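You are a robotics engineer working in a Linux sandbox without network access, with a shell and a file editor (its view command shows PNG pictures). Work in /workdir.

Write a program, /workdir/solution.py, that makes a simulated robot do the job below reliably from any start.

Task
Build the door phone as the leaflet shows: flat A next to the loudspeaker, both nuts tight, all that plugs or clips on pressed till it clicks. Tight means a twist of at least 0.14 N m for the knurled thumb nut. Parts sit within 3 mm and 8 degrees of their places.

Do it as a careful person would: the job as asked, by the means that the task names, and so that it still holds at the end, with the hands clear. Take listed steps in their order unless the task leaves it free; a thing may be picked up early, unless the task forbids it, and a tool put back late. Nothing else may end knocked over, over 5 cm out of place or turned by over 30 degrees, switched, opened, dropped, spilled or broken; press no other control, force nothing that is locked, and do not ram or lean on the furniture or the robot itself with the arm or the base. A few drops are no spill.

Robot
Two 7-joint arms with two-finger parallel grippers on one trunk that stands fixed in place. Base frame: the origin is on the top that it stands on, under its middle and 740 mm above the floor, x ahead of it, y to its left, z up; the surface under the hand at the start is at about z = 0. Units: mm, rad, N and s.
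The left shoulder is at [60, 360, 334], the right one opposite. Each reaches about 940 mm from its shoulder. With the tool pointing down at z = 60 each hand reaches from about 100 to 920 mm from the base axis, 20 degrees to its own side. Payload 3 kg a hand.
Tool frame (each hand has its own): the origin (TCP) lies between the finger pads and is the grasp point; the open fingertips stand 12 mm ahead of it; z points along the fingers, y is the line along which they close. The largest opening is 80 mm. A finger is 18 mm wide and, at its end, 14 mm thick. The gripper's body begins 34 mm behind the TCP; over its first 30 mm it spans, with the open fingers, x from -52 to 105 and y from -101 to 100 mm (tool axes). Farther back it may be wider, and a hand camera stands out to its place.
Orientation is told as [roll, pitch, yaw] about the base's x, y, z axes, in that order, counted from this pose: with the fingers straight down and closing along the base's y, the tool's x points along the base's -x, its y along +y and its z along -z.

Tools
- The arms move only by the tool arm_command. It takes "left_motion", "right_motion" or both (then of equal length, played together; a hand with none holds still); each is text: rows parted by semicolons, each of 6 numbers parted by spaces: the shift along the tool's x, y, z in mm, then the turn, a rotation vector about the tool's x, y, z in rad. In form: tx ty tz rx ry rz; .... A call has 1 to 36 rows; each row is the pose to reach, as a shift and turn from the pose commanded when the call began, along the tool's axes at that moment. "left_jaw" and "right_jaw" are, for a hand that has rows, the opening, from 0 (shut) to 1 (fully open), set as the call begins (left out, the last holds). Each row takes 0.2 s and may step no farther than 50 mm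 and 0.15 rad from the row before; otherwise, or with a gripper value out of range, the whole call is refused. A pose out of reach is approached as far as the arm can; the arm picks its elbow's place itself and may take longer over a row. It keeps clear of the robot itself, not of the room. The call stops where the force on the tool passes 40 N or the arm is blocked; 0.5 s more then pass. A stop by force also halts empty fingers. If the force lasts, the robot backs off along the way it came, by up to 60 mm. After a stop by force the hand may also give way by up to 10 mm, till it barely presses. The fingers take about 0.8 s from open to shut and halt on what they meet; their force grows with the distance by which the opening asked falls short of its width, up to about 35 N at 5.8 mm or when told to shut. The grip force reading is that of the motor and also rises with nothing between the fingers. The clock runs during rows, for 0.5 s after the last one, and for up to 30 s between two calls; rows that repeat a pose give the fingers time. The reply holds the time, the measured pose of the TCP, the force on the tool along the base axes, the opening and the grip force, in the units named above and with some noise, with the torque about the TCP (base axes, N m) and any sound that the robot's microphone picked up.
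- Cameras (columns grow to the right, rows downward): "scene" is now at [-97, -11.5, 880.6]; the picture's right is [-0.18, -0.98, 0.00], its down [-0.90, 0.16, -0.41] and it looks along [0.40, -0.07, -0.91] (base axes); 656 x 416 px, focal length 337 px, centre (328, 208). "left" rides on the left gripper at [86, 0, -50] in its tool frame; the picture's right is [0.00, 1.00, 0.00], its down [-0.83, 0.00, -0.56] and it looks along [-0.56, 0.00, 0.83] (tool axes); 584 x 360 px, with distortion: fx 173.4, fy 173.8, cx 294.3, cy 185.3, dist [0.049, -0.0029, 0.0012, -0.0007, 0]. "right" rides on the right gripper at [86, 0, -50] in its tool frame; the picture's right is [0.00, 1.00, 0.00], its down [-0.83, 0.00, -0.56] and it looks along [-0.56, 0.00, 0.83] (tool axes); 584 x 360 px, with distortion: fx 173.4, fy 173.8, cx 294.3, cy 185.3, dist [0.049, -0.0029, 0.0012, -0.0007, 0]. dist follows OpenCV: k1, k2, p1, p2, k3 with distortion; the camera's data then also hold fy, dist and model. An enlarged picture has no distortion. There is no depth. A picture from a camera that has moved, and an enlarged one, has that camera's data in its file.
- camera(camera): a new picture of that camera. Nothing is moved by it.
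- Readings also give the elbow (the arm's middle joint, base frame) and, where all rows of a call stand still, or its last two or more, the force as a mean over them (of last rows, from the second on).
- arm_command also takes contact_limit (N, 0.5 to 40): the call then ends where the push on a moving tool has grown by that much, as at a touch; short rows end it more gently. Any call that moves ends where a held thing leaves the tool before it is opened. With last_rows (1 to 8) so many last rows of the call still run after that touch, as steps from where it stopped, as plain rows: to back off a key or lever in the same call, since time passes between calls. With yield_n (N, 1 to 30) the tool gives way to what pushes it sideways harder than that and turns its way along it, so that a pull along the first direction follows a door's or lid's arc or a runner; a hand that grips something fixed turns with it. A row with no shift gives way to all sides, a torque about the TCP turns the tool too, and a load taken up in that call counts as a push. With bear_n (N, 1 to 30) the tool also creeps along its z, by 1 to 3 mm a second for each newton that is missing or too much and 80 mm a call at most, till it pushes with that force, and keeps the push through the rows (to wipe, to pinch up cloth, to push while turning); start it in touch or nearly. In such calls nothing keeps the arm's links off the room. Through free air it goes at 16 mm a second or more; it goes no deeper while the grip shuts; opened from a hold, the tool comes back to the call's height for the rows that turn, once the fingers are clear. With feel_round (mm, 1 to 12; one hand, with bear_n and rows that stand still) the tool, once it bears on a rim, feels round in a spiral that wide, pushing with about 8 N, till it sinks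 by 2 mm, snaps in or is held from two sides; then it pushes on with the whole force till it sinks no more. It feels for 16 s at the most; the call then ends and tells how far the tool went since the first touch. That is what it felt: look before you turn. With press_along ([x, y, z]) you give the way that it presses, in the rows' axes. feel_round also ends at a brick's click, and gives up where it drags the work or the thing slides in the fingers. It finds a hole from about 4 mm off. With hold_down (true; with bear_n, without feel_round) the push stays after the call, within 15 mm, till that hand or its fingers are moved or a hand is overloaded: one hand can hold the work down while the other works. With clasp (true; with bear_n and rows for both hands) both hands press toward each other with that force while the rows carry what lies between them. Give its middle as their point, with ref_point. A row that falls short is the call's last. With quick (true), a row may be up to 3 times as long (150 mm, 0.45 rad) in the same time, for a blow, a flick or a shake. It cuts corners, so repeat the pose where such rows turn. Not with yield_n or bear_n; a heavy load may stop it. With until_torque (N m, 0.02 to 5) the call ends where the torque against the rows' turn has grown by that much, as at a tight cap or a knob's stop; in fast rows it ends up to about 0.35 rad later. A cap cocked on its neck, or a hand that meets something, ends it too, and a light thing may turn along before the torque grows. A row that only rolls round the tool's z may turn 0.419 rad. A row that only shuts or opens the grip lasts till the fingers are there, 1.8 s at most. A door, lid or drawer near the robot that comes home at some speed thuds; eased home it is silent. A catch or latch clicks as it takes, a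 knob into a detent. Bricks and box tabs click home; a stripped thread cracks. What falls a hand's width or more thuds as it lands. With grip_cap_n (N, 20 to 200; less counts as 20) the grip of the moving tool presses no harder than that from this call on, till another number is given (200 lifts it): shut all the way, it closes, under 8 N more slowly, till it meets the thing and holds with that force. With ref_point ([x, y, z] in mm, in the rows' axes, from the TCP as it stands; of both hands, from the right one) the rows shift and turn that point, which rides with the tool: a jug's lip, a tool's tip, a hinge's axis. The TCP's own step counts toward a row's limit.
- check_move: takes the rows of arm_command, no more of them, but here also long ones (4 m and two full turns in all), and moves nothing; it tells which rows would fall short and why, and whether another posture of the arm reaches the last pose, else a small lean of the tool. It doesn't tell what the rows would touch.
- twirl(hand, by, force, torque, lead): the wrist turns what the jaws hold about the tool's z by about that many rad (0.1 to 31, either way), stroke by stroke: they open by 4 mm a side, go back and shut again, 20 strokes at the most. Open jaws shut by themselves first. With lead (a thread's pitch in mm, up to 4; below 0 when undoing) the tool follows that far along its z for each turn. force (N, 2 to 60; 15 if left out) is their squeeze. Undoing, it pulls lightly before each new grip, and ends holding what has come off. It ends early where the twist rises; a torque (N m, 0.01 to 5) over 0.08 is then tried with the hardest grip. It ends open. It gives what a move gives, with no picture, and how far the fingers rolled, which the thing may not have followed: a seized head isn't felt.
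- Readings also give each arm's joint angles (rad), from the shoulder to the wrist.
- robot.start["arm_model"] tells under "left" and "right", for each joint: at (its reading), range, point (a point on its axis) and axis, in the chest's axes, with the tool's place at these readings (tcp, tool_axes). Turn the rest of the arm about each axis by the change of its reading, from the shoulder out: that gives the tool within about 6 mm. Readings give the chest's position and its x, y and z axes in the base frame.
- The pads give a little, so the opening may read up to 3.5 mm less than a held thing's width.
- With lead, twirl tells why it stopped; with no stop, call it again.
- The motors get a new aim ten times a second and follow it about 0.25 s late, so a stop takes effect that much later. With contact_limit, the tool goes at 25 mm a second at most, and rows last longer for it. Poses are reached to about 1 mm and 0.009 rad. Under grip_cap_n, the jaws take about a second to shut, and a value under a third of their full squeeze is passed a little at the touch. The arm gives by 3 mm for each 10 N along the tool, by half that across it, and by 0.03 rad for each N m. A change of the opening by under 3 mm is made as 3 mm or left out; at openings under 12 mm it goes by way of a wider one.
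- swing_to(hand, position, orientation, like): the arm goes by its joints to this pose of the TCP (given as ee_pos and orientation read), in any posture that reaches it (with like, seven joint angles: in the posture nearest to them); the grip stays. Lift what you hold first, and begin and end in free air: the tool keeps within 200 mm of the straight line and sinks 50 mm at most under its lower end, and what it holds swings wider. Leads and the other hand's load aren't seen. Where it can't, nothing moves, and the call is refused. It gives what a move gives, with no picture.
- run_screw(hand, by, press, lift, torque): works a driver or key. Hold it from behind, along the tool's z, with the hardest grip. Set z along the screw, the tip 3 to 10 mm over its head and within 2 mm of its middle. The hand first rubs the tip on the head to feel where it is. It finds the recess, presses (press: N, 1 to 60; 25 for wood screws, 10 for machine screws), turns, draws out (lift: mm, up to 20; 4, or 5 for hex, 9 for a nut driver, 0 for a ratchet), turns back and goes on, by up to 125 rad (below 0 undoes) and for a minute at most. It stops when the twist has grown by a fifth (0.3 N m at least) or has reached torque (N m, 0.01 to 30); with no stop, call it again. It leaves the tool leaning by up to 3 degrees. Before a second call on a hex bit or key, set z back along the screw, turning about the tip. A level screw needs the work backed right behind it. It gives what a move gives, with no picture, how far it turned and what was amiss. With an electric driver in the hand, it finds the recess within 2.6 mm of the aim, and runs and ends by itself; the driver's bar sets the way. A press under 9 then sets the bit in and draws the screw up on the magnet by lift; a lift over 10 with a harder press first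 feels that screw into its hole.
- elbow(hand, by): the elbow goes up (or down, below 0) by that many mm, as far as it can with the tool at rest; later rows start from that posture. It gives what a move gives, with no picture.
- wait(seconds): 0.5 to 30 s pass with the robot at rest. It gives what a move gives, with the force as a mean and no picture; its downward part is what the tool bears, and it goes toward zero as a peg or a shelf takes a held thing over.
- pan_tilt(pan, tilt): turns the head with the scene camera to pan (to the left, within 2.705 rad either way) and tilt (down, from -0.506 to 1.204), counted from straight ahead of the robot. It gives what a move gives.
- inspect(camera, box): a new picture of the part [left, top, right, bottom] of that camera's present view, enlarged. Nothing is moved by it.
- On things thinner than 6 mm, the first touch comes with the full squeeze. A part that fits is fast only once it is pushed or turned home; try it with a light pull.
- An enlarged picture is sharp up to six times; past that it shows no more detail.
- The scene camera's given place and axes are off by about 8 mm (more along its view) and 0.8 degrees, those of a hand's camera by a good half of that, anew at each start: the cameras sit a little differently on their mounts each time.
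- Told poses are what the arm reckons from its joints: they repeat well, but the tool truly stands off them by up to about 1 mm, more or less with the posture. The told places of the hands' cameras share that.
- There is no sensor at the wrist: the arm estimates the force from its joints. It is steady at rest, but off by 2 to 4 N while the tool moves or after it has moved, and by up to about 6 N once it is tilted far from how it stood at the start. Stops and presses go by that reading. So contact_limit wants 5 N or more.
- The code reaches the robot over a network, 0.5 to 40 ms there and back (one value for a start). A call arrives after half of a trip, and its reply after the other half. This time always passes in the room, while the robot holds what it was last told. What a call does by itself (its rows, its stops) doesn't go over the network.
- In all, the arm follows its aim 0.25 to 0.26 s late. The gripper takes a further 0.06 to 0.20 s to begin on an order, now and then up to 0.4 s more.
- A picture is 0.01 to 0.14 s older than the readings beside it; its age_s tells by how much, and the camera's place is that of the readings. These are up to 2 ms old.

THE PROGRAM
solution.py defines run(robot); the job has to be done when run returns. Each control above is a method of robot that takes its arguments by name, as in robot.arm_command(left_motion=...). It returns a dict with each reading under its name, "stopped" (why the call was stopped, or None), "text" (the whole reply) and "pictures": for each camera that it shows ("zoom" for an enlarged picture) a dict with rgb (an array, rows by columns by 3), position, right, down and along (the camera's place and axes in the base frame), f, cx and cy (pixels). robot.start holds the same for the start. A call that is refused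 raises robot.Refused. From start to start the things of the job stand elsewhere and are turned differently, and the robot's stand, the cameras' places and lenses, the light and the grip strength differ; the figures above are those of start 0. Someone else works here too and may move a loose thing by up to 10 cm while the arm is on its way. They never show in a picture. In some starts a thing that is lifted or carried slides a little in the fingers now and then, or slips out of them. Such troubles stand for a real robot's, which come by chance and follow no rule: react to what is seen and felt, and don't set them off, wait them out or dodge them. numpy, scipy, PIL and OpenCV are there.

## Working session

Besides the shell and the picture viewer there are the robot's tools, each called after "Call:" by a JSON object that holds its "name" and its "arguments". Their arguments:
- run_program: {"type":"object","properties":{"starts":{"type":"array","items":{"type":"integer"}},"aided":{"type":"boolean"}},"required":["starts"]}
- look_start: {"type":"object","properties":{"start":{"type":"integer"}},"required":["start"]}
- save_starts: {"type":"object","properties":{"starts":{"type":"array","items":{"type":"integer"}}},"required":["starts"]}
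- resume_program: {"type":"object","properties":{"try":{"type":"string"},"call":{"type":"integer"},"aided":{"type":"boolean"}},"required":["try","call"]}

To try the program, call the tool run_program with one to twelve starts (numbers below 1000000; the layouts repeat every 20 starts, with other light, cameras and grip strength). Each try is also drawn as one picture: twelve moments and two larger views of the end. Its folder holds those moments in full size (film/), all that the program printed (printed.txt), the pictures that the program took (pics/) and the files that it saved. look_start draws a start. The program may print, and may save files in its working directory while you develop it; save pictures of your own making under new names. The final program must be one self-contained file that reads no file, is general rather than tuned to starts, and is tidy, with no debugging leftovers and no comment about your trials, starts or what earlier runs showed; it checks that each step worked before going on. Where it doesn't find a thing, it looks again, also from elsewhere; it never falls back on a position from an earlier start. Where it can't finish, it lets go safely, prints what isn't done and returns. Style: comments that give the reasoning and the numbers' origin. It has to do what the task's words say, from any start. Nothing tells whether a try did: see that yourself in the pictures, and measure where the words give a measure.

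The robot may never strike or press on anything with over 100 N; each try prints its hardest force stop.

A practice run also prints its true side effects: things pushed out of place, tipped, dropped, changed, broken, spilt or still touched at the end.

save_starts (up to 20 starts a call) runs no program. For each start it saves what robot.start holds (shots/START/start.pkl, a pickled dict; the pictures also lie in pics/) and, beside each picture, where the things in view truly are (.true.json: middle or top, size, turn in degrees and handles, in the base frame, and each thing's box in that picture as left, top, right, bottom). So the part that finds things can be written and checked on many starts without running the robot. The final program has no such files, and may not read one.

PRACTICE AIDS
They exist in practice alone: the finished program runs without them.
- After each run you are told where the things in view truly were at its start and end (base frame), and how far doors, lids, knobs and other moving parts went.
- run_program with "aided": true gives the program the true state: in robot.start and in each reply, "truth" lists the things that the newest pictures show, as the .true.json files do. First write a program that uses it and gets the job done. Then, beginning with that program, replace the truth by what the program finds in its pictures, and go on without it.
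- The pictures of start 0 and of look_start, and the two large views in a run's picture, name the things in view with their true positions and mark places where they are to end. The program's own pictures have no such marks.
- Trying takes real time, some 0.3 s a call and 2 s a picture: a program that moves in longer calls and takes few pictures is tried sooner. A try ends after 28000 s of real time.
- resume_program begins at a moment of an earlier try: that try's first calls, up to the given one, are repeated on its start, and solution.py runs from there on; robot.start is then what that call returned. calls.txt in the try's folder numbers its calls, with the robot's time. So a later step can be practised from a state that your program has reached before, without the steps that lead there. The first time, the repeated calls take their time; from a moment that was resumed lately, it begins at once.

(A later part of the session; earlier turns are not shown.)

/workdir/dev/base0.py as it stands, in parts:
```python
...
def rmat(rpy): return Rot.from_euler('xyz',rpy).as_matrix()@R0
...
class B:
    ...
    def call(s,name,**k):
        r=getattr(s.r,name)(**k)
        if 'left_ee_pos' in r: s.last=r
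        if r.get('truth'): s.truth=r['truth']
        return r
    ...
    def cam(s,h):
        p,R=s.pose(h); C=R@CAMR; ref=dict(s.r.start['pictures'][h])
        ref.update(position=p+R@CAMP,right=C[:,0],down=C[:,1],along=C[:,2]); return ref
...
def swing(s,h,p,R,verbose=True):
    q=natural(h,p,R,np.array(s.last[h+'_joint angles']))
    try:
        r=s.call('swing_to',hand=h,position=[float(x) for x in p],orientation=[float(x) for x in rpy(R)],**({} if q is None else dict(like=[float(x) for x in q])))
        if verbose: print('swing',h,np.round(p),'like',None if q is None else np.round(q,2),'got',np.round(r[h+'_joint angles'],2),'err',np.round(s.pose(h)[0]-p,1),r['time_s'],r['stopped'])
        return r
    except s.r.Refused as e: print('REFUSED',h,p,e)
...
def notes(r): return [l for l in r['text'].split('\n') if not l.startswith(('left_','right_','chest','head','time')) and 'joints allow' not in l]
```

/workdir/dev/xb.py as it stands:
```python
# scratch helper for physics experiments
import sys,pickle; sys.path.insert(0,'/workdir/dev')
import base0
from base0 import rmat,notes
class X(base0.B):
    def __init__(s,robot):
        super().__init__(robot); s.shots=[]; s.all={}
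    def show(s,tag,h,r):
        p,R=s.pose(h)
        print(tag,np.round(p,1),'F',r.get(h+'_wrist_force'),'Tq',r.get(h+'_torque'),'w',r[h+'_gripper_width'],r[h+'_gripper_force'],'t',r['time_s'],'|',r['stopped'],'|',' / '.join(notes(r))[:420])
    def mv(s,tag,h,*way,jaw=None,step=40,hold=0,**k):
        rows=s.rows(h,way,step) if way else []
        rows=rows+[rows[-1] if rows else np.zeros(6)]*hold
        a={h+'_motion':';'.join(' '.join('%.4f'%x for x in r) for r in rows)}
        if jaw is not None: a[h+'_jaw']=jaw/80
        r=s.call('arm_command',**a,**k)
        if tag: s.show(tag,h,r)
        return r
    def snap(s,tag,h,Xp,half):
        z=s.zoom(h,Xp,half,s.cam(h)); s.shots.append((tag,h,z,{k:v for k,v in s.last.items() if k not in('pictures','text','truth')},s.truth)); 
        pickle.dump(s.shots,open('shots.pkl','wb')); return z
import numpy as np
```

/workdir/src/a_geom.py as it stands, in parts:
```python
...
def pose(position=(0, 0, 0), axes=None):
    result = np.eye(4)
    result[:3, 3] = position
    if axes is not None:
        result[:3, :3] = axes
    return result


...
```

View /workdir/v/a.png

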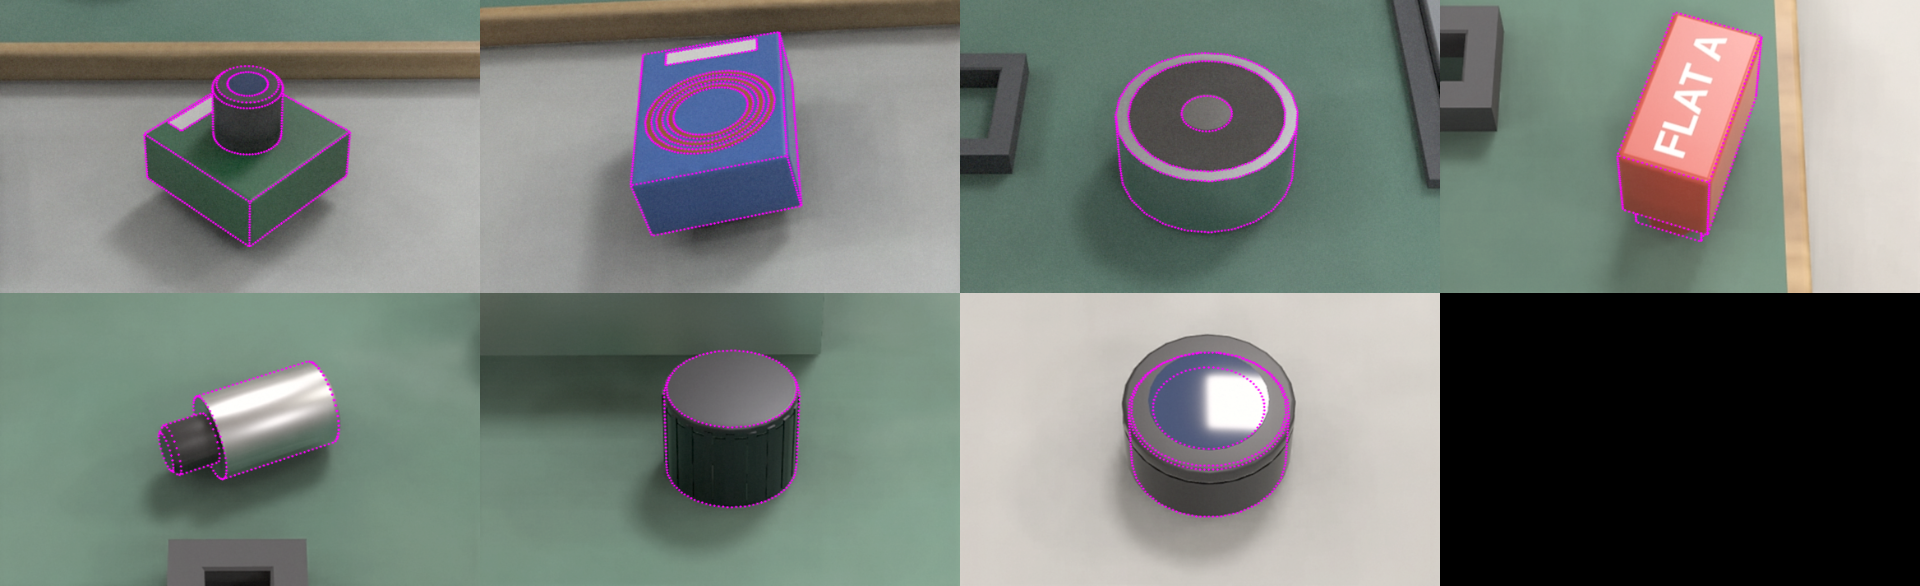

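```bash
cd /workdir
python3 - <<'E'
s=open('/workdir/dev/base0.py').read()
s=s.replace("ref=dict(s.r.start['pictures'][h])","ref=dict(s.r.start.get('pictures',{}).get(h) or pickle.load(open('/workdir/shots/0/start.pkl','rb'))['pictures'][h])")
open('/workdir/dev/base0.py','w').write(s)
E
cat >> dev/xb.py <<'E'
from scipy.spatial.transform import Rotation as Rot
def find(b,h,name,near):
    b.snap('find',h,np.r_[near[:2],15],110)
    c=[t for t in b.truth if name in t['name']]
    t=min(c,key=lambda t:np.linalg.norm(np.subtract(t['centre'][:2],near[:2]))); print('found',t['name'],t['centre'],t['yaw'],t['tilt']); return t
def chassis(b): 
    t=[t for t in b.truth if 'chassis' in t['name']]
    if t: b.C=np.r_[t[0]['centre'][:2],0]
    return b.C
def hop(b,h,p,R):
    if not b.swing(h,p,R,False):
        b.swing(h,[400,200 if h=='left' else -200,250],R,False); b.swing(h,p,R,False)
def pick(b,h,name,near,grip,off,w,pitch=0):
    hop(b,h,[near[0]+10,near[1],130],rmat([0,pitch,np.radians(near[2]+off)]))
    t=find(b,h,name,near)
    R0=rmat([0,pitch,np.radians((t['yaw'] if len(near)==3 else near[2])+off)]); P=np.r_[t['centre'][:2],t['foot_top_z'][0]+grip]
    b.mv(None,h,(P+[0,0,40],R0),jaw=w+14)
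    b.mv(name+' down',h,(P,R0),step=10)
    b.mv('grip',h,jaw=0,hold=2)
    b.mv(None,h,(P+[0,0,90],R0))
def put(b,h,name,lx,ly,zb,grip,yaw1,w,press=(8,16,28),shots=True):
    R1=rmat([0,0,np.radians(yaw1)])
    Q=chassis(b)+[ly,-lx,zb+grip]
    hop(b,h,Q+[0,0,70],R1)
    b.mv('over',h,(Q+[0,0,22],R1),hold=1)
    b.snap(name,h,Q+[0,0,-grip+18],36)
    Q=chassis(b)+[ly,-lx,zb+grip]
    b.mv(None,h,(Q+[0,0,12],R1),hold=1)
    b.mv('touch',h,(Q+[0,0,-2],R1),step=5,contact_limit=6)
    for f in press:
        b.mv('bear %d'%f,h,hold=6,bear_n=f)
    if shots: b.snap(name,h,Q+[0,0,-grip+10],30)
    b.mv('open',h,jaw=w+7,hold=2)
    b.mv(None,h,(Q+[0,0,70],R1))
    b.snap(name,h,Q+[0,0,-grip+10],40)
    print([(t['centre'],t['yaw'],t['tilt'],t['foot_top_z']) for t in b.truth if name in t['name']])
E
sed -i "s/print(tag,np.round(p,1).*/print(tag,np.round(p,1),'F',r.get(h+'_wrist_force'),'w',r[h+'_gripper_width'],'t',r['time_s'],'|',' \/ '.join(n for n in notes(r) if not n.startswith('stops so'))[:200].replace('the force on the tool changed by as much as was asked; the commanded pose now lies on the row\\\\'s line, as far along as the tool got','TOUCH'))/" dev/xb.py
cat > dev/x2.py <<'E'
import sys; sys.path.insert(0,'/workdir/dev')
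from xb import *
def run(robot):
    b=X(robot); b.C=np.array([290,-70,0.])
    pick(b,'left','camera',(164,95,136),20,-180,30); put(b,'left','camera',-90,0,18.5,20,90,30)
    pick(b,'left','speaker',(256,124,0,0),19,0,36); put(b,'left','speaker',-48,0,18.5,19,90,36)
    pick(b,'left','fob',(159,175,102),20,-180,40); put(b,'left','fob',92,0,18.5,20,90,40)
    hop(b,'left',[380,360,350],rmat([0,0,0]))
    pick(b,'right','red',(303,-411,-109),25,180,26); put(b,'right','red',-8,9,18.5,25,90,26)
E
cp dev/x2.py solution.py; grep -n "print(tag" dev/xb.py
```

```text
10:        print(tag,np.round(p,1),'F',r.get(h+'_wrist_force'),'w',r[h+'_gripper_width'],'t',r['time_s'],'|',' / '.join(n for n in notes(r) if not n.startswith('stops so'))[:200].replace('the force on the tool changed by as much as was asked; the commanded pose now lies on the row\'s line, as far along as the tool got','TOUCH'))
```

Call:
{"name": "run_program", "arguments": {"starts": [0], "aided": true}}

```text
start 0: the program ran to its end; ended at 105 s after 75 calls; force stops 0; side effects: none; picture: runs/010_start0/film.png
truly, at the start (base frame, mm): round loudspeaker middle [256.0, 124.0, 17.0], turned 19.0 degrees; red name plate middle [303.0, -411.0, 22.0], turned -109.0 degrees; teal name plate middle [369.0, -93.0, 22.0], turned -175.0 degrees; door phone cover middle [425.0, -70.0, 24.0], turned -90.0 degrees; camera module middle [164.0, 95.0, 15.0], turned 136.0 degrees; fob reader middle [159.0, 175.0, 10.0], turned 102.0 degrees; steel bell push middle [352.0, -262.0, 16.0], turned 127.0 degrees; steel bell push middle [391.0, -353.0, 16.0], turned -91.0 degrees; knurled thumb nut middle [366.0, -192.0, 17.0], turned 179.0 degrees; knurled thumb nut middle [380.0, -313.0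, 17.0], turned -34.0 degrees; lens bezel middle [304.0, -495.0, 6.0], turned 120.0 degrees; rain hood middle [383.0, 243.0, 35.0], turned -55.0 degrees; door phone leaflet middle [583.0, -70.0, 133.0], turned -90.0 degrees; green job board middle [340.0, -70.0, 9.0], turned -90.0 degrees; door phone chassis middle [290.0, -70.0, 30.0], turned -90.0 degrees
truly, at the end (base frame, mm): round loudspeaker middle [290.0, -22.0, 27.0], turned 108.0 degrees; red name plate middle [299.0, -62.0, 33.0], turned -90.0 degrees; yellow name plate middle [243.0, -424.0, 22.0], turned -115.0 degrees; teal name plate middle [369.0, -93.0, 22.0], turned -175.0 degrees; door phone cover middle [425.0, -70.0, 24.0], turned -90.0 degrees; camera module middle [100.0, 146.0, 15.0], turned 140.0 degrees; fob reader middle [159.0, 175.0, 10.0], turned 102.0 degrees; steel bell push middle [351.0, -262.0, 16.0], turned -157.0 degrees; lens bezel middle [304.0, -495.0, 6.0], turned 120.0 degrees; rain hood middle [383.0, 243.0, 35.0], turned -55.0 degrees; door phone chassis middle [290.0, -70.0, 30.0], turned -90.0 degrees; green job board middle [340.0, -70.0, 9.0], turned -90.0 degrees; door phone leaflet middle [583.0, -70.0, 133.0], turned -90.0 degrees; orange t-shirt middle [411.0, 419.0, 46.0], its own corners (two of the hem, then the upper outer ends) [[455.0, 518.0, 2.0], [435.0, 485.0, 1.0], [371.0, 515.0, 30.0], [386.0, 516.0, 4.0]], the middle of its top edge [389.0, 360.0, 78.0], 12% lying open
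w 0.0 t 18.4 | 
bear 16 [290.2  20.3  36.8] F [-2.8, 4.4, 18.0] w 0.0 t 20.1 | 
bear 28 [290.   20.3  36.6] F [-3.7, 6.2, 27.9] w 0.0 t 21.8 | 
open [290.1  20.   37.1] F [0.2, 1.9, 0.0] w 36.9 t 23.9 | 
[([100.0, 146.0, 15.0], 140.0, 0, [0.0, 29.0])]
found round loudspeaker [256.0, 124.0, 17.0] 19.0 0
speaker down [255.6 124.   27. ] F [0.2, 0.9, 0.3] w 49.9 t 33.6 | 
grip [256.3 123.8  27. ] F [0.9, 0.4, -0.7] w 34.3 t 34.7 | 
over [290.5 -22.4  59.2] F [-1.1, 0.3, 0.4] w 34.3 t 43.4 | 
touch [289.9 -23.   36.8] F [-0.6, 1.0, 0.2] w 34.1 t 45.8 | stopped in row 3 (left hand): TOUCH
bear 8 [290.3 -23.   36.7] F [-2.5, 2.7, 9.9] w 34.1 t 47.5 | 
bear 16 [290.4 -23.   36.7] F [-1.3, 1.3, 15.3] w 34.1 t 49.2 | 
bear 28 [290.4 -23.1  36.5] F [-3.2, 5.3, 27.4] w 34.1 t 50.9 | 
open [290.4 -23.1  36.5] F [0.2, 0.8, 0.9] w 42.9 t 52.7 | 
[([290.0, -22.0, 27.0], 108.0, 0, [19.0, 35.0])]
found fob reader [159.0, 175.0, 10.0] 102.0 0
fob down [160.4 174.9  68. ] F [-0.3, 0.6, 0.5] w 54.1 t 60.0 | left hand out of reach, approached as far as the arm can: row 1 (row 1: the arm would meet the robot's body; short by 9.0 mm and 0.0 rad)
grip [160.4 175.   68. ] F [-0.3, 0.6, 0.5] w 0.0 t 61.5 | 
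over [ 289.4 -162.2   60.9] F [0.3, 1.8, 1.5] w 0.0 t 67.3 | 
touch [ 290.4 -162.7   36.9] F [0.4, 2.0, 2.1] w 0.0 t 69.4 | 
bear 8 [ 290.3 -162.8   36.5] F [-0.8, 4.6, 8.6] w 0.0 t 71.1 | 
bear 16 [ 290.3 -162.8   36.4] F [-2.1, 7.5, 15.8] w 0.0 t 72.8 | 
bear 28 [ 290.2 -162.8   36.4] F [-4.3, 12.8, 28.1] w 0.0 t 74.5 | 
open [ 290.1 -163.1   36.9] F [-0.4, 0.3, 2.5] w 46.5 t 76.8 | 
[([159.0, 175.0, 10.0], 102.0, 0, [0.0, 19.0])]
found red name plate [303.0, -411.0, 22.0] -109.0 0
red down [ 303.1 -410.5   33.8] F [-0.2, 0.7, 0.2] w 40.0 t 90.0 | 
grip [ 303.1 -410.5   33.8] F [0.1, 0.7, 0.4] w 25.2 t 91.5 | 
REFUSED right [299.  -62.  113.5] it found no way there; nothing moved
REFUSED right [400, -200, 250] it found no way there; nothing moved
REFUSED right [299.  -62.  113.5] it found no way there; nothing moved
over [299.2 -61.3  65.1] F [-0.2, -1.1, -0.4] w 25.2 t 95.2 | 
touch [299.  -61.6  44.8] F [-0.6, 1.3, 1.7] w 25.2 t 97.5 | stopped in row 3 (right hand): TOUCH
bear 8 [299.1 -61.6  44.8] F [-0.2, 0.4, 6.7] w 25.2 t 99.2 | 
bear 16 [299.1 -61.5  44.8] F [-0.4, -1.6, 16.9] w 25.2 t 100.9 | 
bear 28 [299.2 -61.4  44.7] F [-1.1, -2.3, 25.2] w 25.2 t 102.6 | 
open [299.  -61.6  44.6] F [-1.0, 1.2, 0.3] w 33.3 t 104.3 | 
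[([299.0, -62.0, 33.0], -90.0, 0, [20.0, 45.0])]
```

```bash
cd /workdir; head -9 runs/010_start0/printed.txt | cut -c1-300; cut -c1-160 runs/010_start0/calls.txt | head -20; python3 dev/mont.py 10 1-75 -c 4 -r -g 1.3 -w 460
```

```text
found camera module [164.0, 95.0, 15.0] 136.0 0
camera down [163.6  95.2  20. ] F [-1.4, 0.1, 2.4] w 43.9 t 5.6 | 
grip [163.5  95.2  20. ] F [-1.3, 0.1, 2.2] w 0.0 t 6.9 | 
over [290.1  20.3  60. ] F [0.7, 2.4, 1.9] w 0.0 t 14.0 | 
touch [290.2  20.4  37.3] F [-0.3, 0.3, 1.7] w 0.0 t 16.6 | stopped in row 3 (left hand): TOUCH
bear 8 [290.2  20.3  37.1] F [-1.4, 2.1, 8.1] w 0.0 t 18.4 | 
bear 16 [290.2  20.3  36.8] F [-2.8, 4.4, 18.0] w 0.0 t 20.1 | 
bear 28 [290.   20.3  36.6] F [-3.7, 6.2, 27.9] w 0.0 t 21.8 | 
open [290.1  20.   37.1] F [0.2, 1.9, 0.0] w 36.9 t 23.9 | 
1 2.6 s swing_to
2 2.6 s inspect
3 4.3 s arm_command
4 5.6 s arm_command
5 6.9 s arm_command
6 8.0 s arm_command
7 12.9 s swing_to
8 14.0 s arm_command
9 14.0 s inspect
10 15.2 s arm_command
11 16.6 s arm_command
12 18.4 s arm_command
13 20.1 s arm_command
14 21.8 s arm_command
15 21.8 s inspect
16 23.9 s arm_command
17 24.9 s arm_command
18 25.0 s inspect
19 31.1 s swing_to
20 31.1 s inspect
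```

View /workdir/v/a.png

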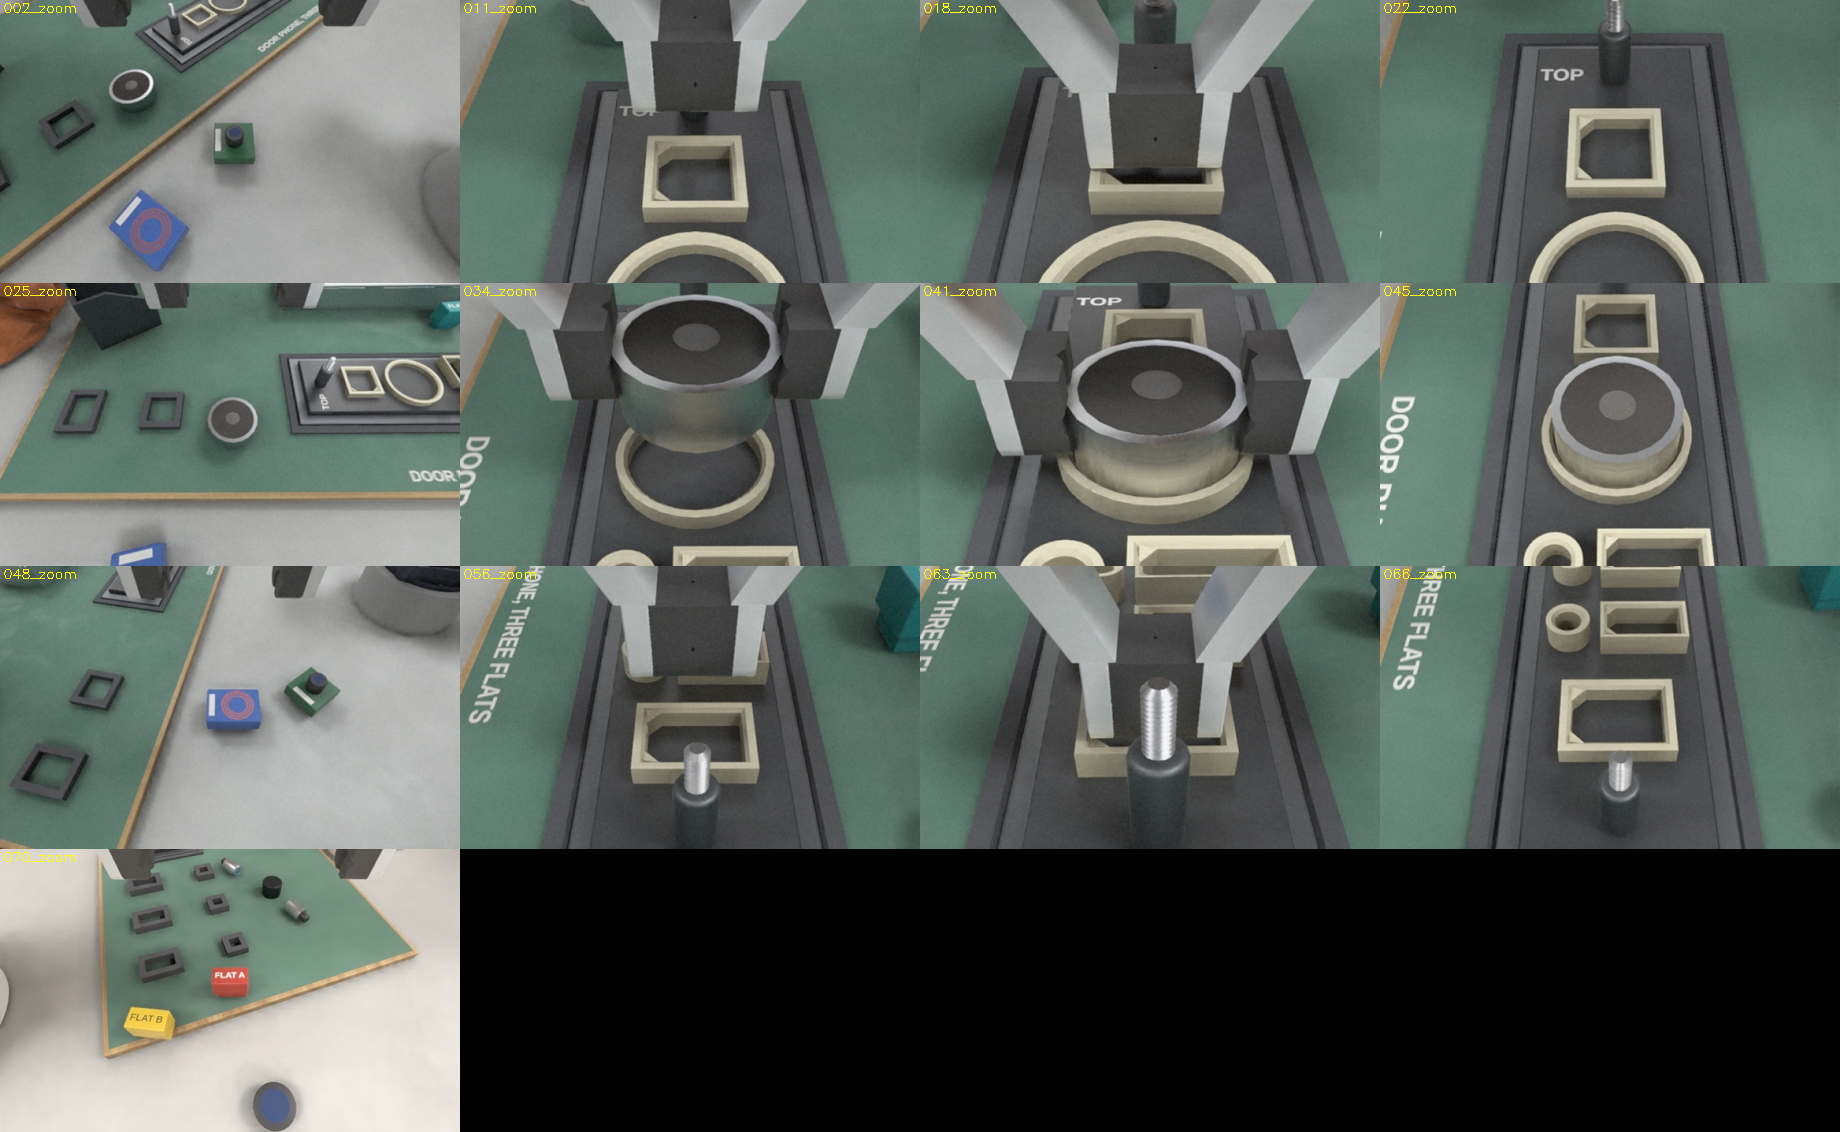

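```bash
cd /workdir
tail -22 runs/010_start0/calls.txt; cat > solution.py <<'E'
import sys; sys.path.insert(0,'/workdir/dev')
from xb import *
def run(robot):
    b=X(robot); h='right'
    print(robot.start['text'][-700:]); print([k for k in robot.start])
    for f in (8,16,28,30):
        r=b.mv('bear',h,hold=6,bear_n=f); print({k:v for k,v in r.items() if not k.startswith(('left_','right_','chest','head','text','truth'))})
    print(r['text'])
E
```

```text
51 74.5 s inspect
52 76.8 s arm_command
53 77.7 s arm_command
54 77.7 s inspect
55 82.8 s swing_to
56 87.0 s swing_to
57 87.0 s inspect
58 88.4 s arm_command
59 90.0 s arm_command
60 91.5 s arm_command
61 92.7 s arm_command
62 95.2 s arm_command
63 95.2 s inspect
64 96.1 s arm_command
65 97.5 s arm_command
66 99.2 s arm_command
67 100.9 s arm_command
68 102.6 s arm_command
69 102.6 s inspect
70 104.3 s arm_command
71 105.2 s arm_command
72 105.2 s inspect
```

Call:
{"name": "resume_program", "arguments": {"try": "runs/010_start0", "call": 65, "aided": true}}

```text
start 0: the program ran to its end; ended at 104 s after 4 calls; force stops 0; side effects: slim name red is still touched; picture: runs/011_start0/film.png
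truly, at the start (base frame, mm): round loudspeaker middle [256.0, 124.0, 17.0], turned 19.0 degrees; red name plate middle [303.0, -411.0, 22.0], turned -109.0 degrees; teal name plate middle [369.0, -93.0, 22.0], turned -175.0 degrees; door phone cover middle [425.0, -70.0, 24.0], turned -90.0 degrees; camera module middle [164.0, 95.0, 15.0], turned 136.0 degrees; fob reader middle [159.0, 175.0, 10.0], turned 102.0 degrees; steel bell push middle [352.0, -262.0, 16.0], turned 127.0 degrees; steel bell push middle [391.0, -353.0, 16.0], turned -91.0 degrees; knurled thumb nut middle [366.0, -192.0, 17.0], turned 179.0 degrees; knurled thumb nut middle [380.0, -313.0, 17.0], turned -34.0 degrees; lens bezel middle [304.0, -495.0, 6.0], turned 120.0 degrees; rain hood middle [383.0, 243.0, 35.0], turned -55.0 degrees; door phone leaflet middle [583.0, -70.0, 133.0], turned -90.0 degrees; green job board middle [340.0, -70.0, 9.0], turned -90.0 degrees; door phone chassis middle [290.0, -70.0, 30.0], turned -90.0 degrees
truly, at the end (base frame, mm): round loudspeaker middle [291.0, -22.0, 27.0], turned 108.0 degrees; red name plate middle [299.0, -62.0, 32.0], turned -90.0 degrees; teal name plate middle [369.0, -93.0, 22.0], turned -175.0 degrees; door phone cover middle [425.0, -70.0, 24.0], turned -90.0 degrees; camera module middle [100.0, 146.0, 15.0], turned 140.0 degrees; fob reader middle [159.0, 175.0, 10.0], turned 102.0 degrees; rain hood middle [383.0, 243.0, 35.0], turned -55.0 degrees; door phone chassis middle [291.0, -70.0, 30.0], turned -90.0 degrees; green job board middle [340.0, -70.0, 9.0], turned -90.0 degrees; door phone leaflet middle [583.0, -70.0, 133.0], turned -90.0 degrees; orange t-shirt middle [411.0, 419.0, 46.0], its own corners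 (two of the hem, then the upper outer ends) [[455.0, 518.0, 2.0], [435.0, 485.0, 1.0], [371.0, 515.0, 30.0], [386.0, 516.0, 4.0]], the middle of its top edge [389.0, 360.0, 78.0], 12% lying open
2, 554.1]
right joints allow a turn about the tool's z of: [0.524, -5.76]
chest position: [-0.0, 0.2, 334.0]
chest axes: [[1.0, 0.0, 0.0], [0.0, 1.0, 0.0], [0.0, 0.0, 1.0]]
head pan, tilt: [-0.18, 1.148]
stopped in row 3 (right hand): the force on the tool changed by as much as was asked; the commanded pose now lies on the row's line, as far along as the tool got
['stopped', 'text', 'time_s', 'left_ee_pos', 'left_orientation', 'left_wrist_force', 'left_torque', 'left_gripper_width', 'left_gripper_force', 'left_joint angles', 'left_elbow', 'right_ee_pos', 'right_orientation', 'right_wrist_force', 'right_torque', 'right_gripper_width', 'right_gripper_force', 'right_joint angles', 'right_elbow', "right joints allow a turn about the tool's z of", 'chest position', 'chest axes', 'head pan, tilt', 'stopped in row 3 (right hand)', 'truth', 'pictures', 'arm_model']
bear [298.9 -61.6  44.6] F [-1.1, 0.9, 7.4] w 25.2 t 99.2 | 
{'stopped': None, 'time_s': 99.2, "right joints allow a turn about the tool's z of": [0.524, -5.76], 'pictures': {}}
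bear [298.9 -61.5  44.6] F [-0.4, -0.4, 13.5] w 25.2 t 100.9 | 
{'stopped': None, 'time_s': 100.9, "right joints allow a turn about the tool's z of": [0.524, -5.76], 'pictures': {}}
bear [299.  -61.3  44.5] F [-2.0, -1.3, 26.3] w 25.2 t 102.6 | 
{'stopped': None, 'time_s': 102.6, "right joints allow a turn about the tool's z of": [0.524, -5.76], 'pictures': {}}
bear [299.1 -61.3  44.5] F [-2.1, -1.8, 29.2] w 25.2 t 104.3 | 
{'stopped': None, 'time_s': 104.3, "right joints allow a turn about the tool's z of": [0.524, -5.76], 'pictures': {}}
time_s: 104.3
left_ee_pos: [379.8, 360.1, 350.0]
left_orientation: [0.0, 0.0, 0.002]
left_wrist_force: [-1.3, 0.0, -0.4]
left_mean force: [-1.29, 0.02, -0.36]
left_torque: [-0.01, -0.16, -0.06]
left_gripper_width: 46.5
left_gripper_force: 0.1
left_joint angles: [-0.096, -0.754, 0.086, 2.698, 0.063, 1.197, -0.056]
left_elbow: [-95.0, 338.0, 621.1]
right_ee_pos: [299.1, -61.3, 44.5]
right_orientation: [0.002, -0.004, 1.574]
right_wrist_force: [-2.1, -1.8, 29.2]
right_mean force: [-2.34, -2.29, 30.27]
right_torque: [-0.4, -0.07, 0.1]
right_gripper_width: 25.2
right_gripper_force: 34.5
right_joint angles: [1.414, 0.623, -0.691, 2.253, -2.313, -0.536, 1.635]
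right_elbow: [149.1, -135.0, 552.9]
right joints allow a turn about the tool's z of: [0.524, -5.76]
chest position: [-0.1, 0.2, 334.0]
chest axes: [[1.0, 0.0, 0.0003], [0.0, 1.0, -0.0001], [-0.0003, 0.0001, 1.0]]
head pan, tilt: [-0.18, 1.148]
```

```bash
cd /workdir && cat > solution.py <<'E'
import sys; sys.path.insert(0,'/workdir/dev')
from xb import *
def run(robot):
    b=X(robot); h='right'
    def step(dz,tag,**k):
        r=b.call('arm_command',right_motion=';'.join(['0 0 %f 0 0 0'%dz]*3),**k)
        print(tag,r['right_ee_pos'],r.get('right_mean force'),[n for n in notes(r)])
    step(2.5,'in')
    for i in range(13): step(1,'in')
    for i in range(4): step(2,'in')
    for i in range(10): step(-2,'out')
    b.snap('x',h,[299,-62,30],35)
E
```

```text
(no output)
```

Call:
{"name": "resume_program", "arguments": {"try": "runs/010_start0", "call": 64, "aided": true}}

```text
start 0: the program ran to its end; ended at 127 s after 29 calls; force stops 0; side effects: slim name red is still touched; picture: runs/012_start0/film.png
truly, at the start (base frame, mm): round loudspeaker middle [256.0, 124.0, 17.0], turned 19.0 degrees; red name plate middle [303.0, -411.0, 22.0], turned -109.0 degrees; teal name plate middle [369.0, -93.0, 22.0], turned -175.0 degrees; door phone cover middle [425.0, -70.0, 24.0], turned -90.0 degrees; camera module middle [164.0, 95.0, 15.0], turned 136.0 degrees; fob reader middle [159.0, 175.0, 10.0], turned 102.0 degrees; steel bell push middle [352.0, -262.0, 16.0], turned 127.0 degrees; steel bell push middle [391.0, -353.0, 16.0], turned -91.0 degrees; knurled thumb nut middle [366.0, -192.0, 17.0], turned 179.0 degrees; knurled thumb nut middle [380.0, -313.0, 17.0], turned -34.0 degrees; lens bezel middle [304.0,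 -495.0, 6.0], turned 120.0 degrees; rain hood middle [383.0, 243.0, 35.0], turned -55.0 degrees; door phone leaflet middle [583.0, -70.0, 133.0], turned -90.0 degrees; green job board middle [340.0, -70.0, 9.0], turned -90.0 degrees; door phone chassis middle [290.0, -70.0, 30.0], turned -90.0 degrees
truly, at the end (base frame, mm): round loudspeaker middle [291.0, -22.0, 27.0], turned 108.0 degrees; red name plate middle [300.0, -63.0, 40.0], turned -90.0 degrees; teal name plate middle [369.0, -93.0, 22.0], turned -175.0 degrees; door phone cover middle [425.0, -70.0, 24.0], turned -90.0 degrees; camera module middle [100.0, 146.0, 15.0], turned 140.0 degrees; fob reader middle [159.0, 175.0, 10.0], turned 102.0 degrees; rain hood middle [383.0, 243.0, 35.0], turned -55.0 degrees; door phone chassis middle [291.0, -70.0, 30.0], turned -90.0 degrees; green job board middle [340.0, -70.0, 9.0], turned -90.0 degrees; door phone leaflet middle [583.0, -70.0, 133.0], turned -90.0 degrees; orange t-shirt middle [411.0, 419.0, 46.0], its own corners (two of the hem, then the upper outer ends) [[455.0, 518.0, 2.0], [435.0, 485.0, 1.0], [371.0, 515.0, 30.0], [386.0, 516.0, 4.0]], the middle of its top edge [389.0, 360.0, 78.0], 12% lying open
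in [299.1, -62.7, 53.1] [-0.44, 1.4, 0.39] []
in [299.0, -62.5, 52.1] [-0.47, 1.23, 0.58] []
in [299.0, -62.6, 51.1] [-0.23, 0.5, 0.37] []
in [298.9, -62.5, 50.2] [-0.47, 0.08, 0.44] []
in [299.1, -62.3, 49.1] [-0.58, 0.66, 0.82] []
in [299.2, -62.1, 47.7] [-0.66, 0.81, 0.6] []
in [299.2, -62.1, 47.2] [-0.4, 0.42, 0.62] []
in [299.0, -62.1, 46.3] [-0.1, 0.89, 0.64] []
in [298.9, -62.1, 45.0] [-0.06, 0.75, 0.56] []
in [298.9, -62.0, 44.8] [0.13, 0.66, 3.11] []
in [299.0, -62.0, 44.8] [0.19, 0.13, 6.41] []
in [299.0, -62.0, 44.8] [0.18, 0.12, 6.67] []
in [299.0, -62.0, 44.7] [0.1, -0.4, 9.45] []
in [299.0, -61.9, 44.7] [-0.1, -0.69, 12.29] []
in [299.1, -61.9, 44.7] [0.51, 1.23, 18.04] []
in [299.1, -61.9, 44.7] [0.68, 1.42, 23.21] []
in [299.2, -61.8, 44.6] [0.17, 0.52, 28.84] []
in [299.2, -61.8, 44.6] [-0.33, -0.33, 34.53] []
out [299.2, -61.8, 44.5] [-0.02, 0.28, 29.27] []
out [299.3, -61.8, 44.5] [0.22, 1.12, 23.31] []
out [299.3, -61.7, 44.5] [0.29, 2.17, 18.0] []
out [299.4, -61.6, 44.5] [1.26, 3.35, 12.49] []
out [299.7, -61.8, 44.7] [1.4, 3.62, 7.18] []
out [299.7, -62.2, 44.7] [1.58, 3.54, 4.18] []
out [299.5, -62.3, 46.0] [0.79, 2.03, 0.45] []
out [299.6, -62.4, 47.9] [0.95, 1.72, 0.51] []
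out [299.3, -62.4, 49.7] [0.86, 1.74, -0.34] []
out [299.3, -62.2, 52.2] [-0.36, 1.54, -0.21] []
```

```bash
cd /workdir && ls runs/002_start0/pics runs/003_start0/pics runs/012_start0/pics | grep png | tr '\n' ' '; python3 dev/mont.py 2 1-40 -c 4 -w 460
```

```text
000_left.png 000_right.png 000_scene.png 001_zoom.png 002_zoom.png 003_zoom.png 004_zoom.png 005_zoom.png 000_left.png 000_right.png 000_scene.png 003_left.png 004_zoom.png 005_zoom.png 006_zoom.png 007_zoom.png 008_zoom.png 009_zoom.png 010_zoom.png 011_zoom.png 012_zoom.png 013_zoom.png 014_zoom.png 015_zoom.png 114_zoom.png 
```

View /workdir/v/a.png

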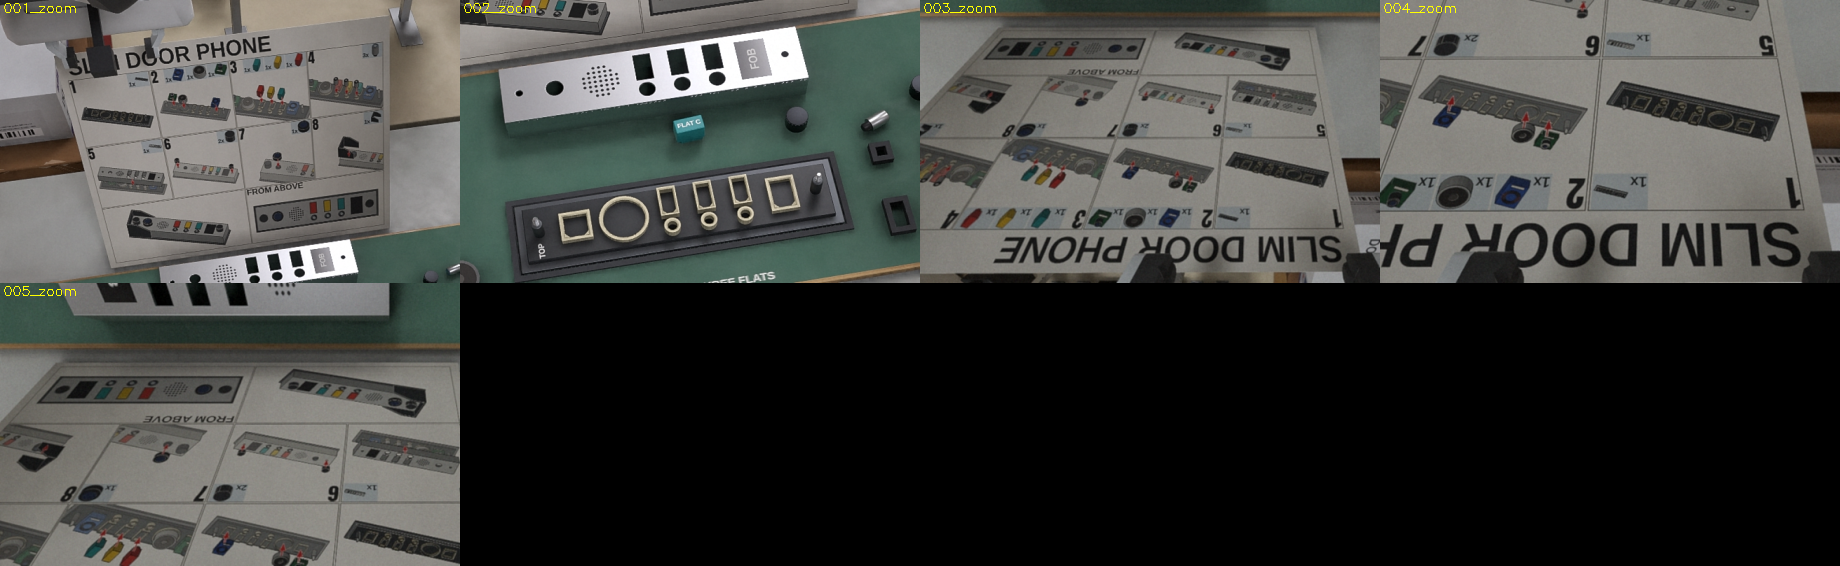

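```bash
cd /workdir && python3 - <<'E'
import pickle,glob
for f in sorted(glob.glob('runs/00[78]_*/survey.pkl')):
    s,T=pickle.load(open(f,'rb'))
    print(f.split('/')[1],' '.join('%s(%d,%d|%d%s)'%(t['name'].split()[-1 if 'plate' not in t['name'] else 0][:4],*t['centre'][:2],t['yaw'],'/%d'%t['tilt'] if t['tilt'] else '') for t in sorted(T,key=lambda t:t['name']) if 'yaw' in t and 'leaf' not in t['name'] and 'board' not in t['name']))
E
```

```text
007_start16 modu(159,-100|-129) chas(240,-120|-90) cove(375,-120|-90) read(255,211|-156) nut(335,-320|-90) nut(335,-380|-90) beze(340,-515|-138) hood(285,136|-94) red(292,-364|-92/3) loud(299,61|-171) push(306,-292|-168/90) push(257,-443|-129/90) push(195,-539|-13/90) teal(408,-338|-151) yell(250,-498|31/90)
008_start0 modu(164,95|136) chas(290,-70|-90) cove(425,-70|-90) read(159,175|102) nut(366,-192|179) nut(380,-313|-34) beze(304,-495|120) hood(383,243|-55) red(303,-411|-109) loud(256,124|19) push(352,-262|127/90) push(391,-353|-91/90) push(171,-490|1/90) teal(369,-93|-175) yell(243,-424|-115)
008_start1 modu(222,193|39) cove(475,80|-90) read(213,269|74) nut(414,-4|-54) nut(435,-180|-90) beze(334,-279|-150) hood(524,363|-89/10) red(336,-202|-28) loud(320,270|-90) push(324,-128|-73/90) push(361,-328|142/90) push(381,-242|-71/90) teal(455,-83|127) yell(427,-336|26)
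008_start10 modu(241,101|10/45) chas(340,30|-90) cove(475,30|-90) read(212,203|0) nut(457,-147|-10) nut(435,-230|-90) beze(422,-293|11) hood(487,348|42) red(355,-286|78/5) loud(383,211|-48) push(396,14|-117/90) push(405,-380|-72/90) push(257,-368|31/90) teal(311,-136|-175/2) yell(278,-318|-123)
008_start12 modu(242,201|52/27) chas(340,80|-90) cove(475,80|-90) read(212,296|180) nut(402,-116|-8) nut(435,-180|-90) beze(428,-286|-21/32) hood(465,327|-93) red(406,-329|-125) loud(375,261|-153) push(415,22|56/90) push(435,-234|-145/90) push(284,-60|124/90) teal(305,-110|-90) yell(398,-187|139)
008_start13 modu(194,256|-143/33) cove(420,64|-92) read(270,345|-90) nut(357,-130|-13) nut(386,-221|-168) beze(360,-385|-106) hood(357,350|151) red(293,-355|10/90) loud(281,231|-95) push(399,-133|66/90) push(284,-298|103/90) push(351,-252|166/90) teal(440,-152|-159) yell(319,-194|-47/3)
008_start17 modu(221,177|-125) chas(340,80|-90) cove(450,80|-91) read(238,278|-148/41) nut(446,-109|-56) nut(435,-180|-90) beze(250,-342|-11) hood(505,353|-78) red(302,-255|58) loud(329,285|100) push(502,4|-122/90) push(400,-193|141/90) push(366,-291|-89/90) teal(372,-133|174/2) yell(289,-189|-40/3)
008_start2 modu(213,101|31) chas(290,-120|-90) cove(408,-88|-97) read(212,-46|-44) nut(419,-282|-178) nut(353,-360|-92) beze(255,-536|62) hood(357,200|22) red(358,-526|70) loud(298,78|97) push(268,-339|94/90) push(372,-405|-68/90) push(227,-472|13/90) teal(255,-310|-90) yell(312,-467|40)
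008_start3 modu(179,161|9) chas(290,-70|-90) cove(425,-70|-90) read(192,107|169/35) nut(435,-240|155) nut(392,-344|-173) beze(360,-478|-89) hood(435,206|79) red(301,-347|-143) loud(362,66|-93) push(367,-128|161/90) push(353,-346|165/90) push(316,-416|160/90) teal(329,-240|-129) yell(251,-409|-11)
008_start5 modu(213,31|21) cove(475,-20|-90) read(244,116|-111/25) nut(404,-154|146) nut(414,-270|-113) beze(289,-431|110) hood(451,255|-172) red(340,-406|-109/90) loud(320,170|-90) push(413,-60|132/90) push(383,-431|-176/90) push(302,-284|99/90) teal(392,-200|41) yell(288,-358|-95)
008_start8 modu(215,194|-145) chas(340,-70|-90) cove(475,-70|-90) read(258,121|20) nut(390,-255|-4) nut(413,-327|125) beze(383,-490|-19) hood(415,166|77) red(354,-328|12) loud(320,120|-90) push(423,-51|-113/90) push(318,-486|-99/90) push(416,-383|101/90) teal(411,-189|47) yell(310,-460|97/90)
```

```bash
cd /workdir
python3 - <<'E'
s=open('/workdir/dev/xb.py').read()
a=s.index('def pick('); b=s.index('def put(')
s=s[:a]+'''def pick(b,h,name,near,grip,off,w,pitch=0,extra=14):
    for k in range(3):
        hop(b,h,[near[0]+10,near[1],130],rmat([0,pitch,np.radians(near[2]+off)]))
        t=find(b,h,name,near)
        R0=rmat([0,pitch,np.radians((t['yaw'] if len(near)==3 else near[2])+off)]); P=np.r_[t['centre'][:2],t['foot_top_z'][0]+grip]
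        b.mv(None,h,(P+[0,0,35],R0),jaw=min(80,w+extra))
        b.mv(name+' down',h,(P,R0),step=10,contact_limit=10)
        r=b.mv('grip',h,jaw=0,hold=2)
        if abs(r[h+'_gripper_width']-w)<4:
            b.mv(None,h,(P+[0,0,90],R0)); return
        b.mv(None,h,jaw=min(80,w+extra),hold=1); b.mv(None,h,(P+[0,0,90],R0))
'''+s[b:]
s=s.replace("    b.mv('open',h,jaw=w+7,hold=2)","    if pull: b.mv('pull',h,(b.pose(h)[0]+[0,0,1.5],R1),hold=2)\n    b.mv('open',h,jaw=w+7,hold=2)").replace("shots=True):","shots=True,pull=False):")
open('/workdir/dev/xb.py','w').write(s)
E
cat > dev/x2.py <<'E'
import sys; sys.path.insert(0,'/workdir/dev')
from xb import *
def run(robot):
    b=X(robot); b.C=np.array([340,-70,0.])
    hop(b,'right',[380,-400,400],rmat([0,0,0]))
    pick(b,'left','camera',(215,194,-145),20,180,30); put(b,'left','camera',-90,0,19,20,90,30,pull=True,press=(12,20,28))
    pick(b,'left','speaker',(320,120,90,0),19,0,36); put(b,'left','speaker',-48,0,19,19,90,36,pull=True,press=(12,28))
    pick(b,'left','fob',(258,121,20),20,0,40); put(b,'left','fob',92,0,19,20,-90,40,pull=True,press=(12,20,28))
    pick(b,'left','cover',(475,-70,-90),24,180,58,extra=18); put(b,'left','cover',0,0,13,24,90,58,pull=True,press=(12,28))
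E
cp dev/x2.py solution.py
```

```text
(no output)
```

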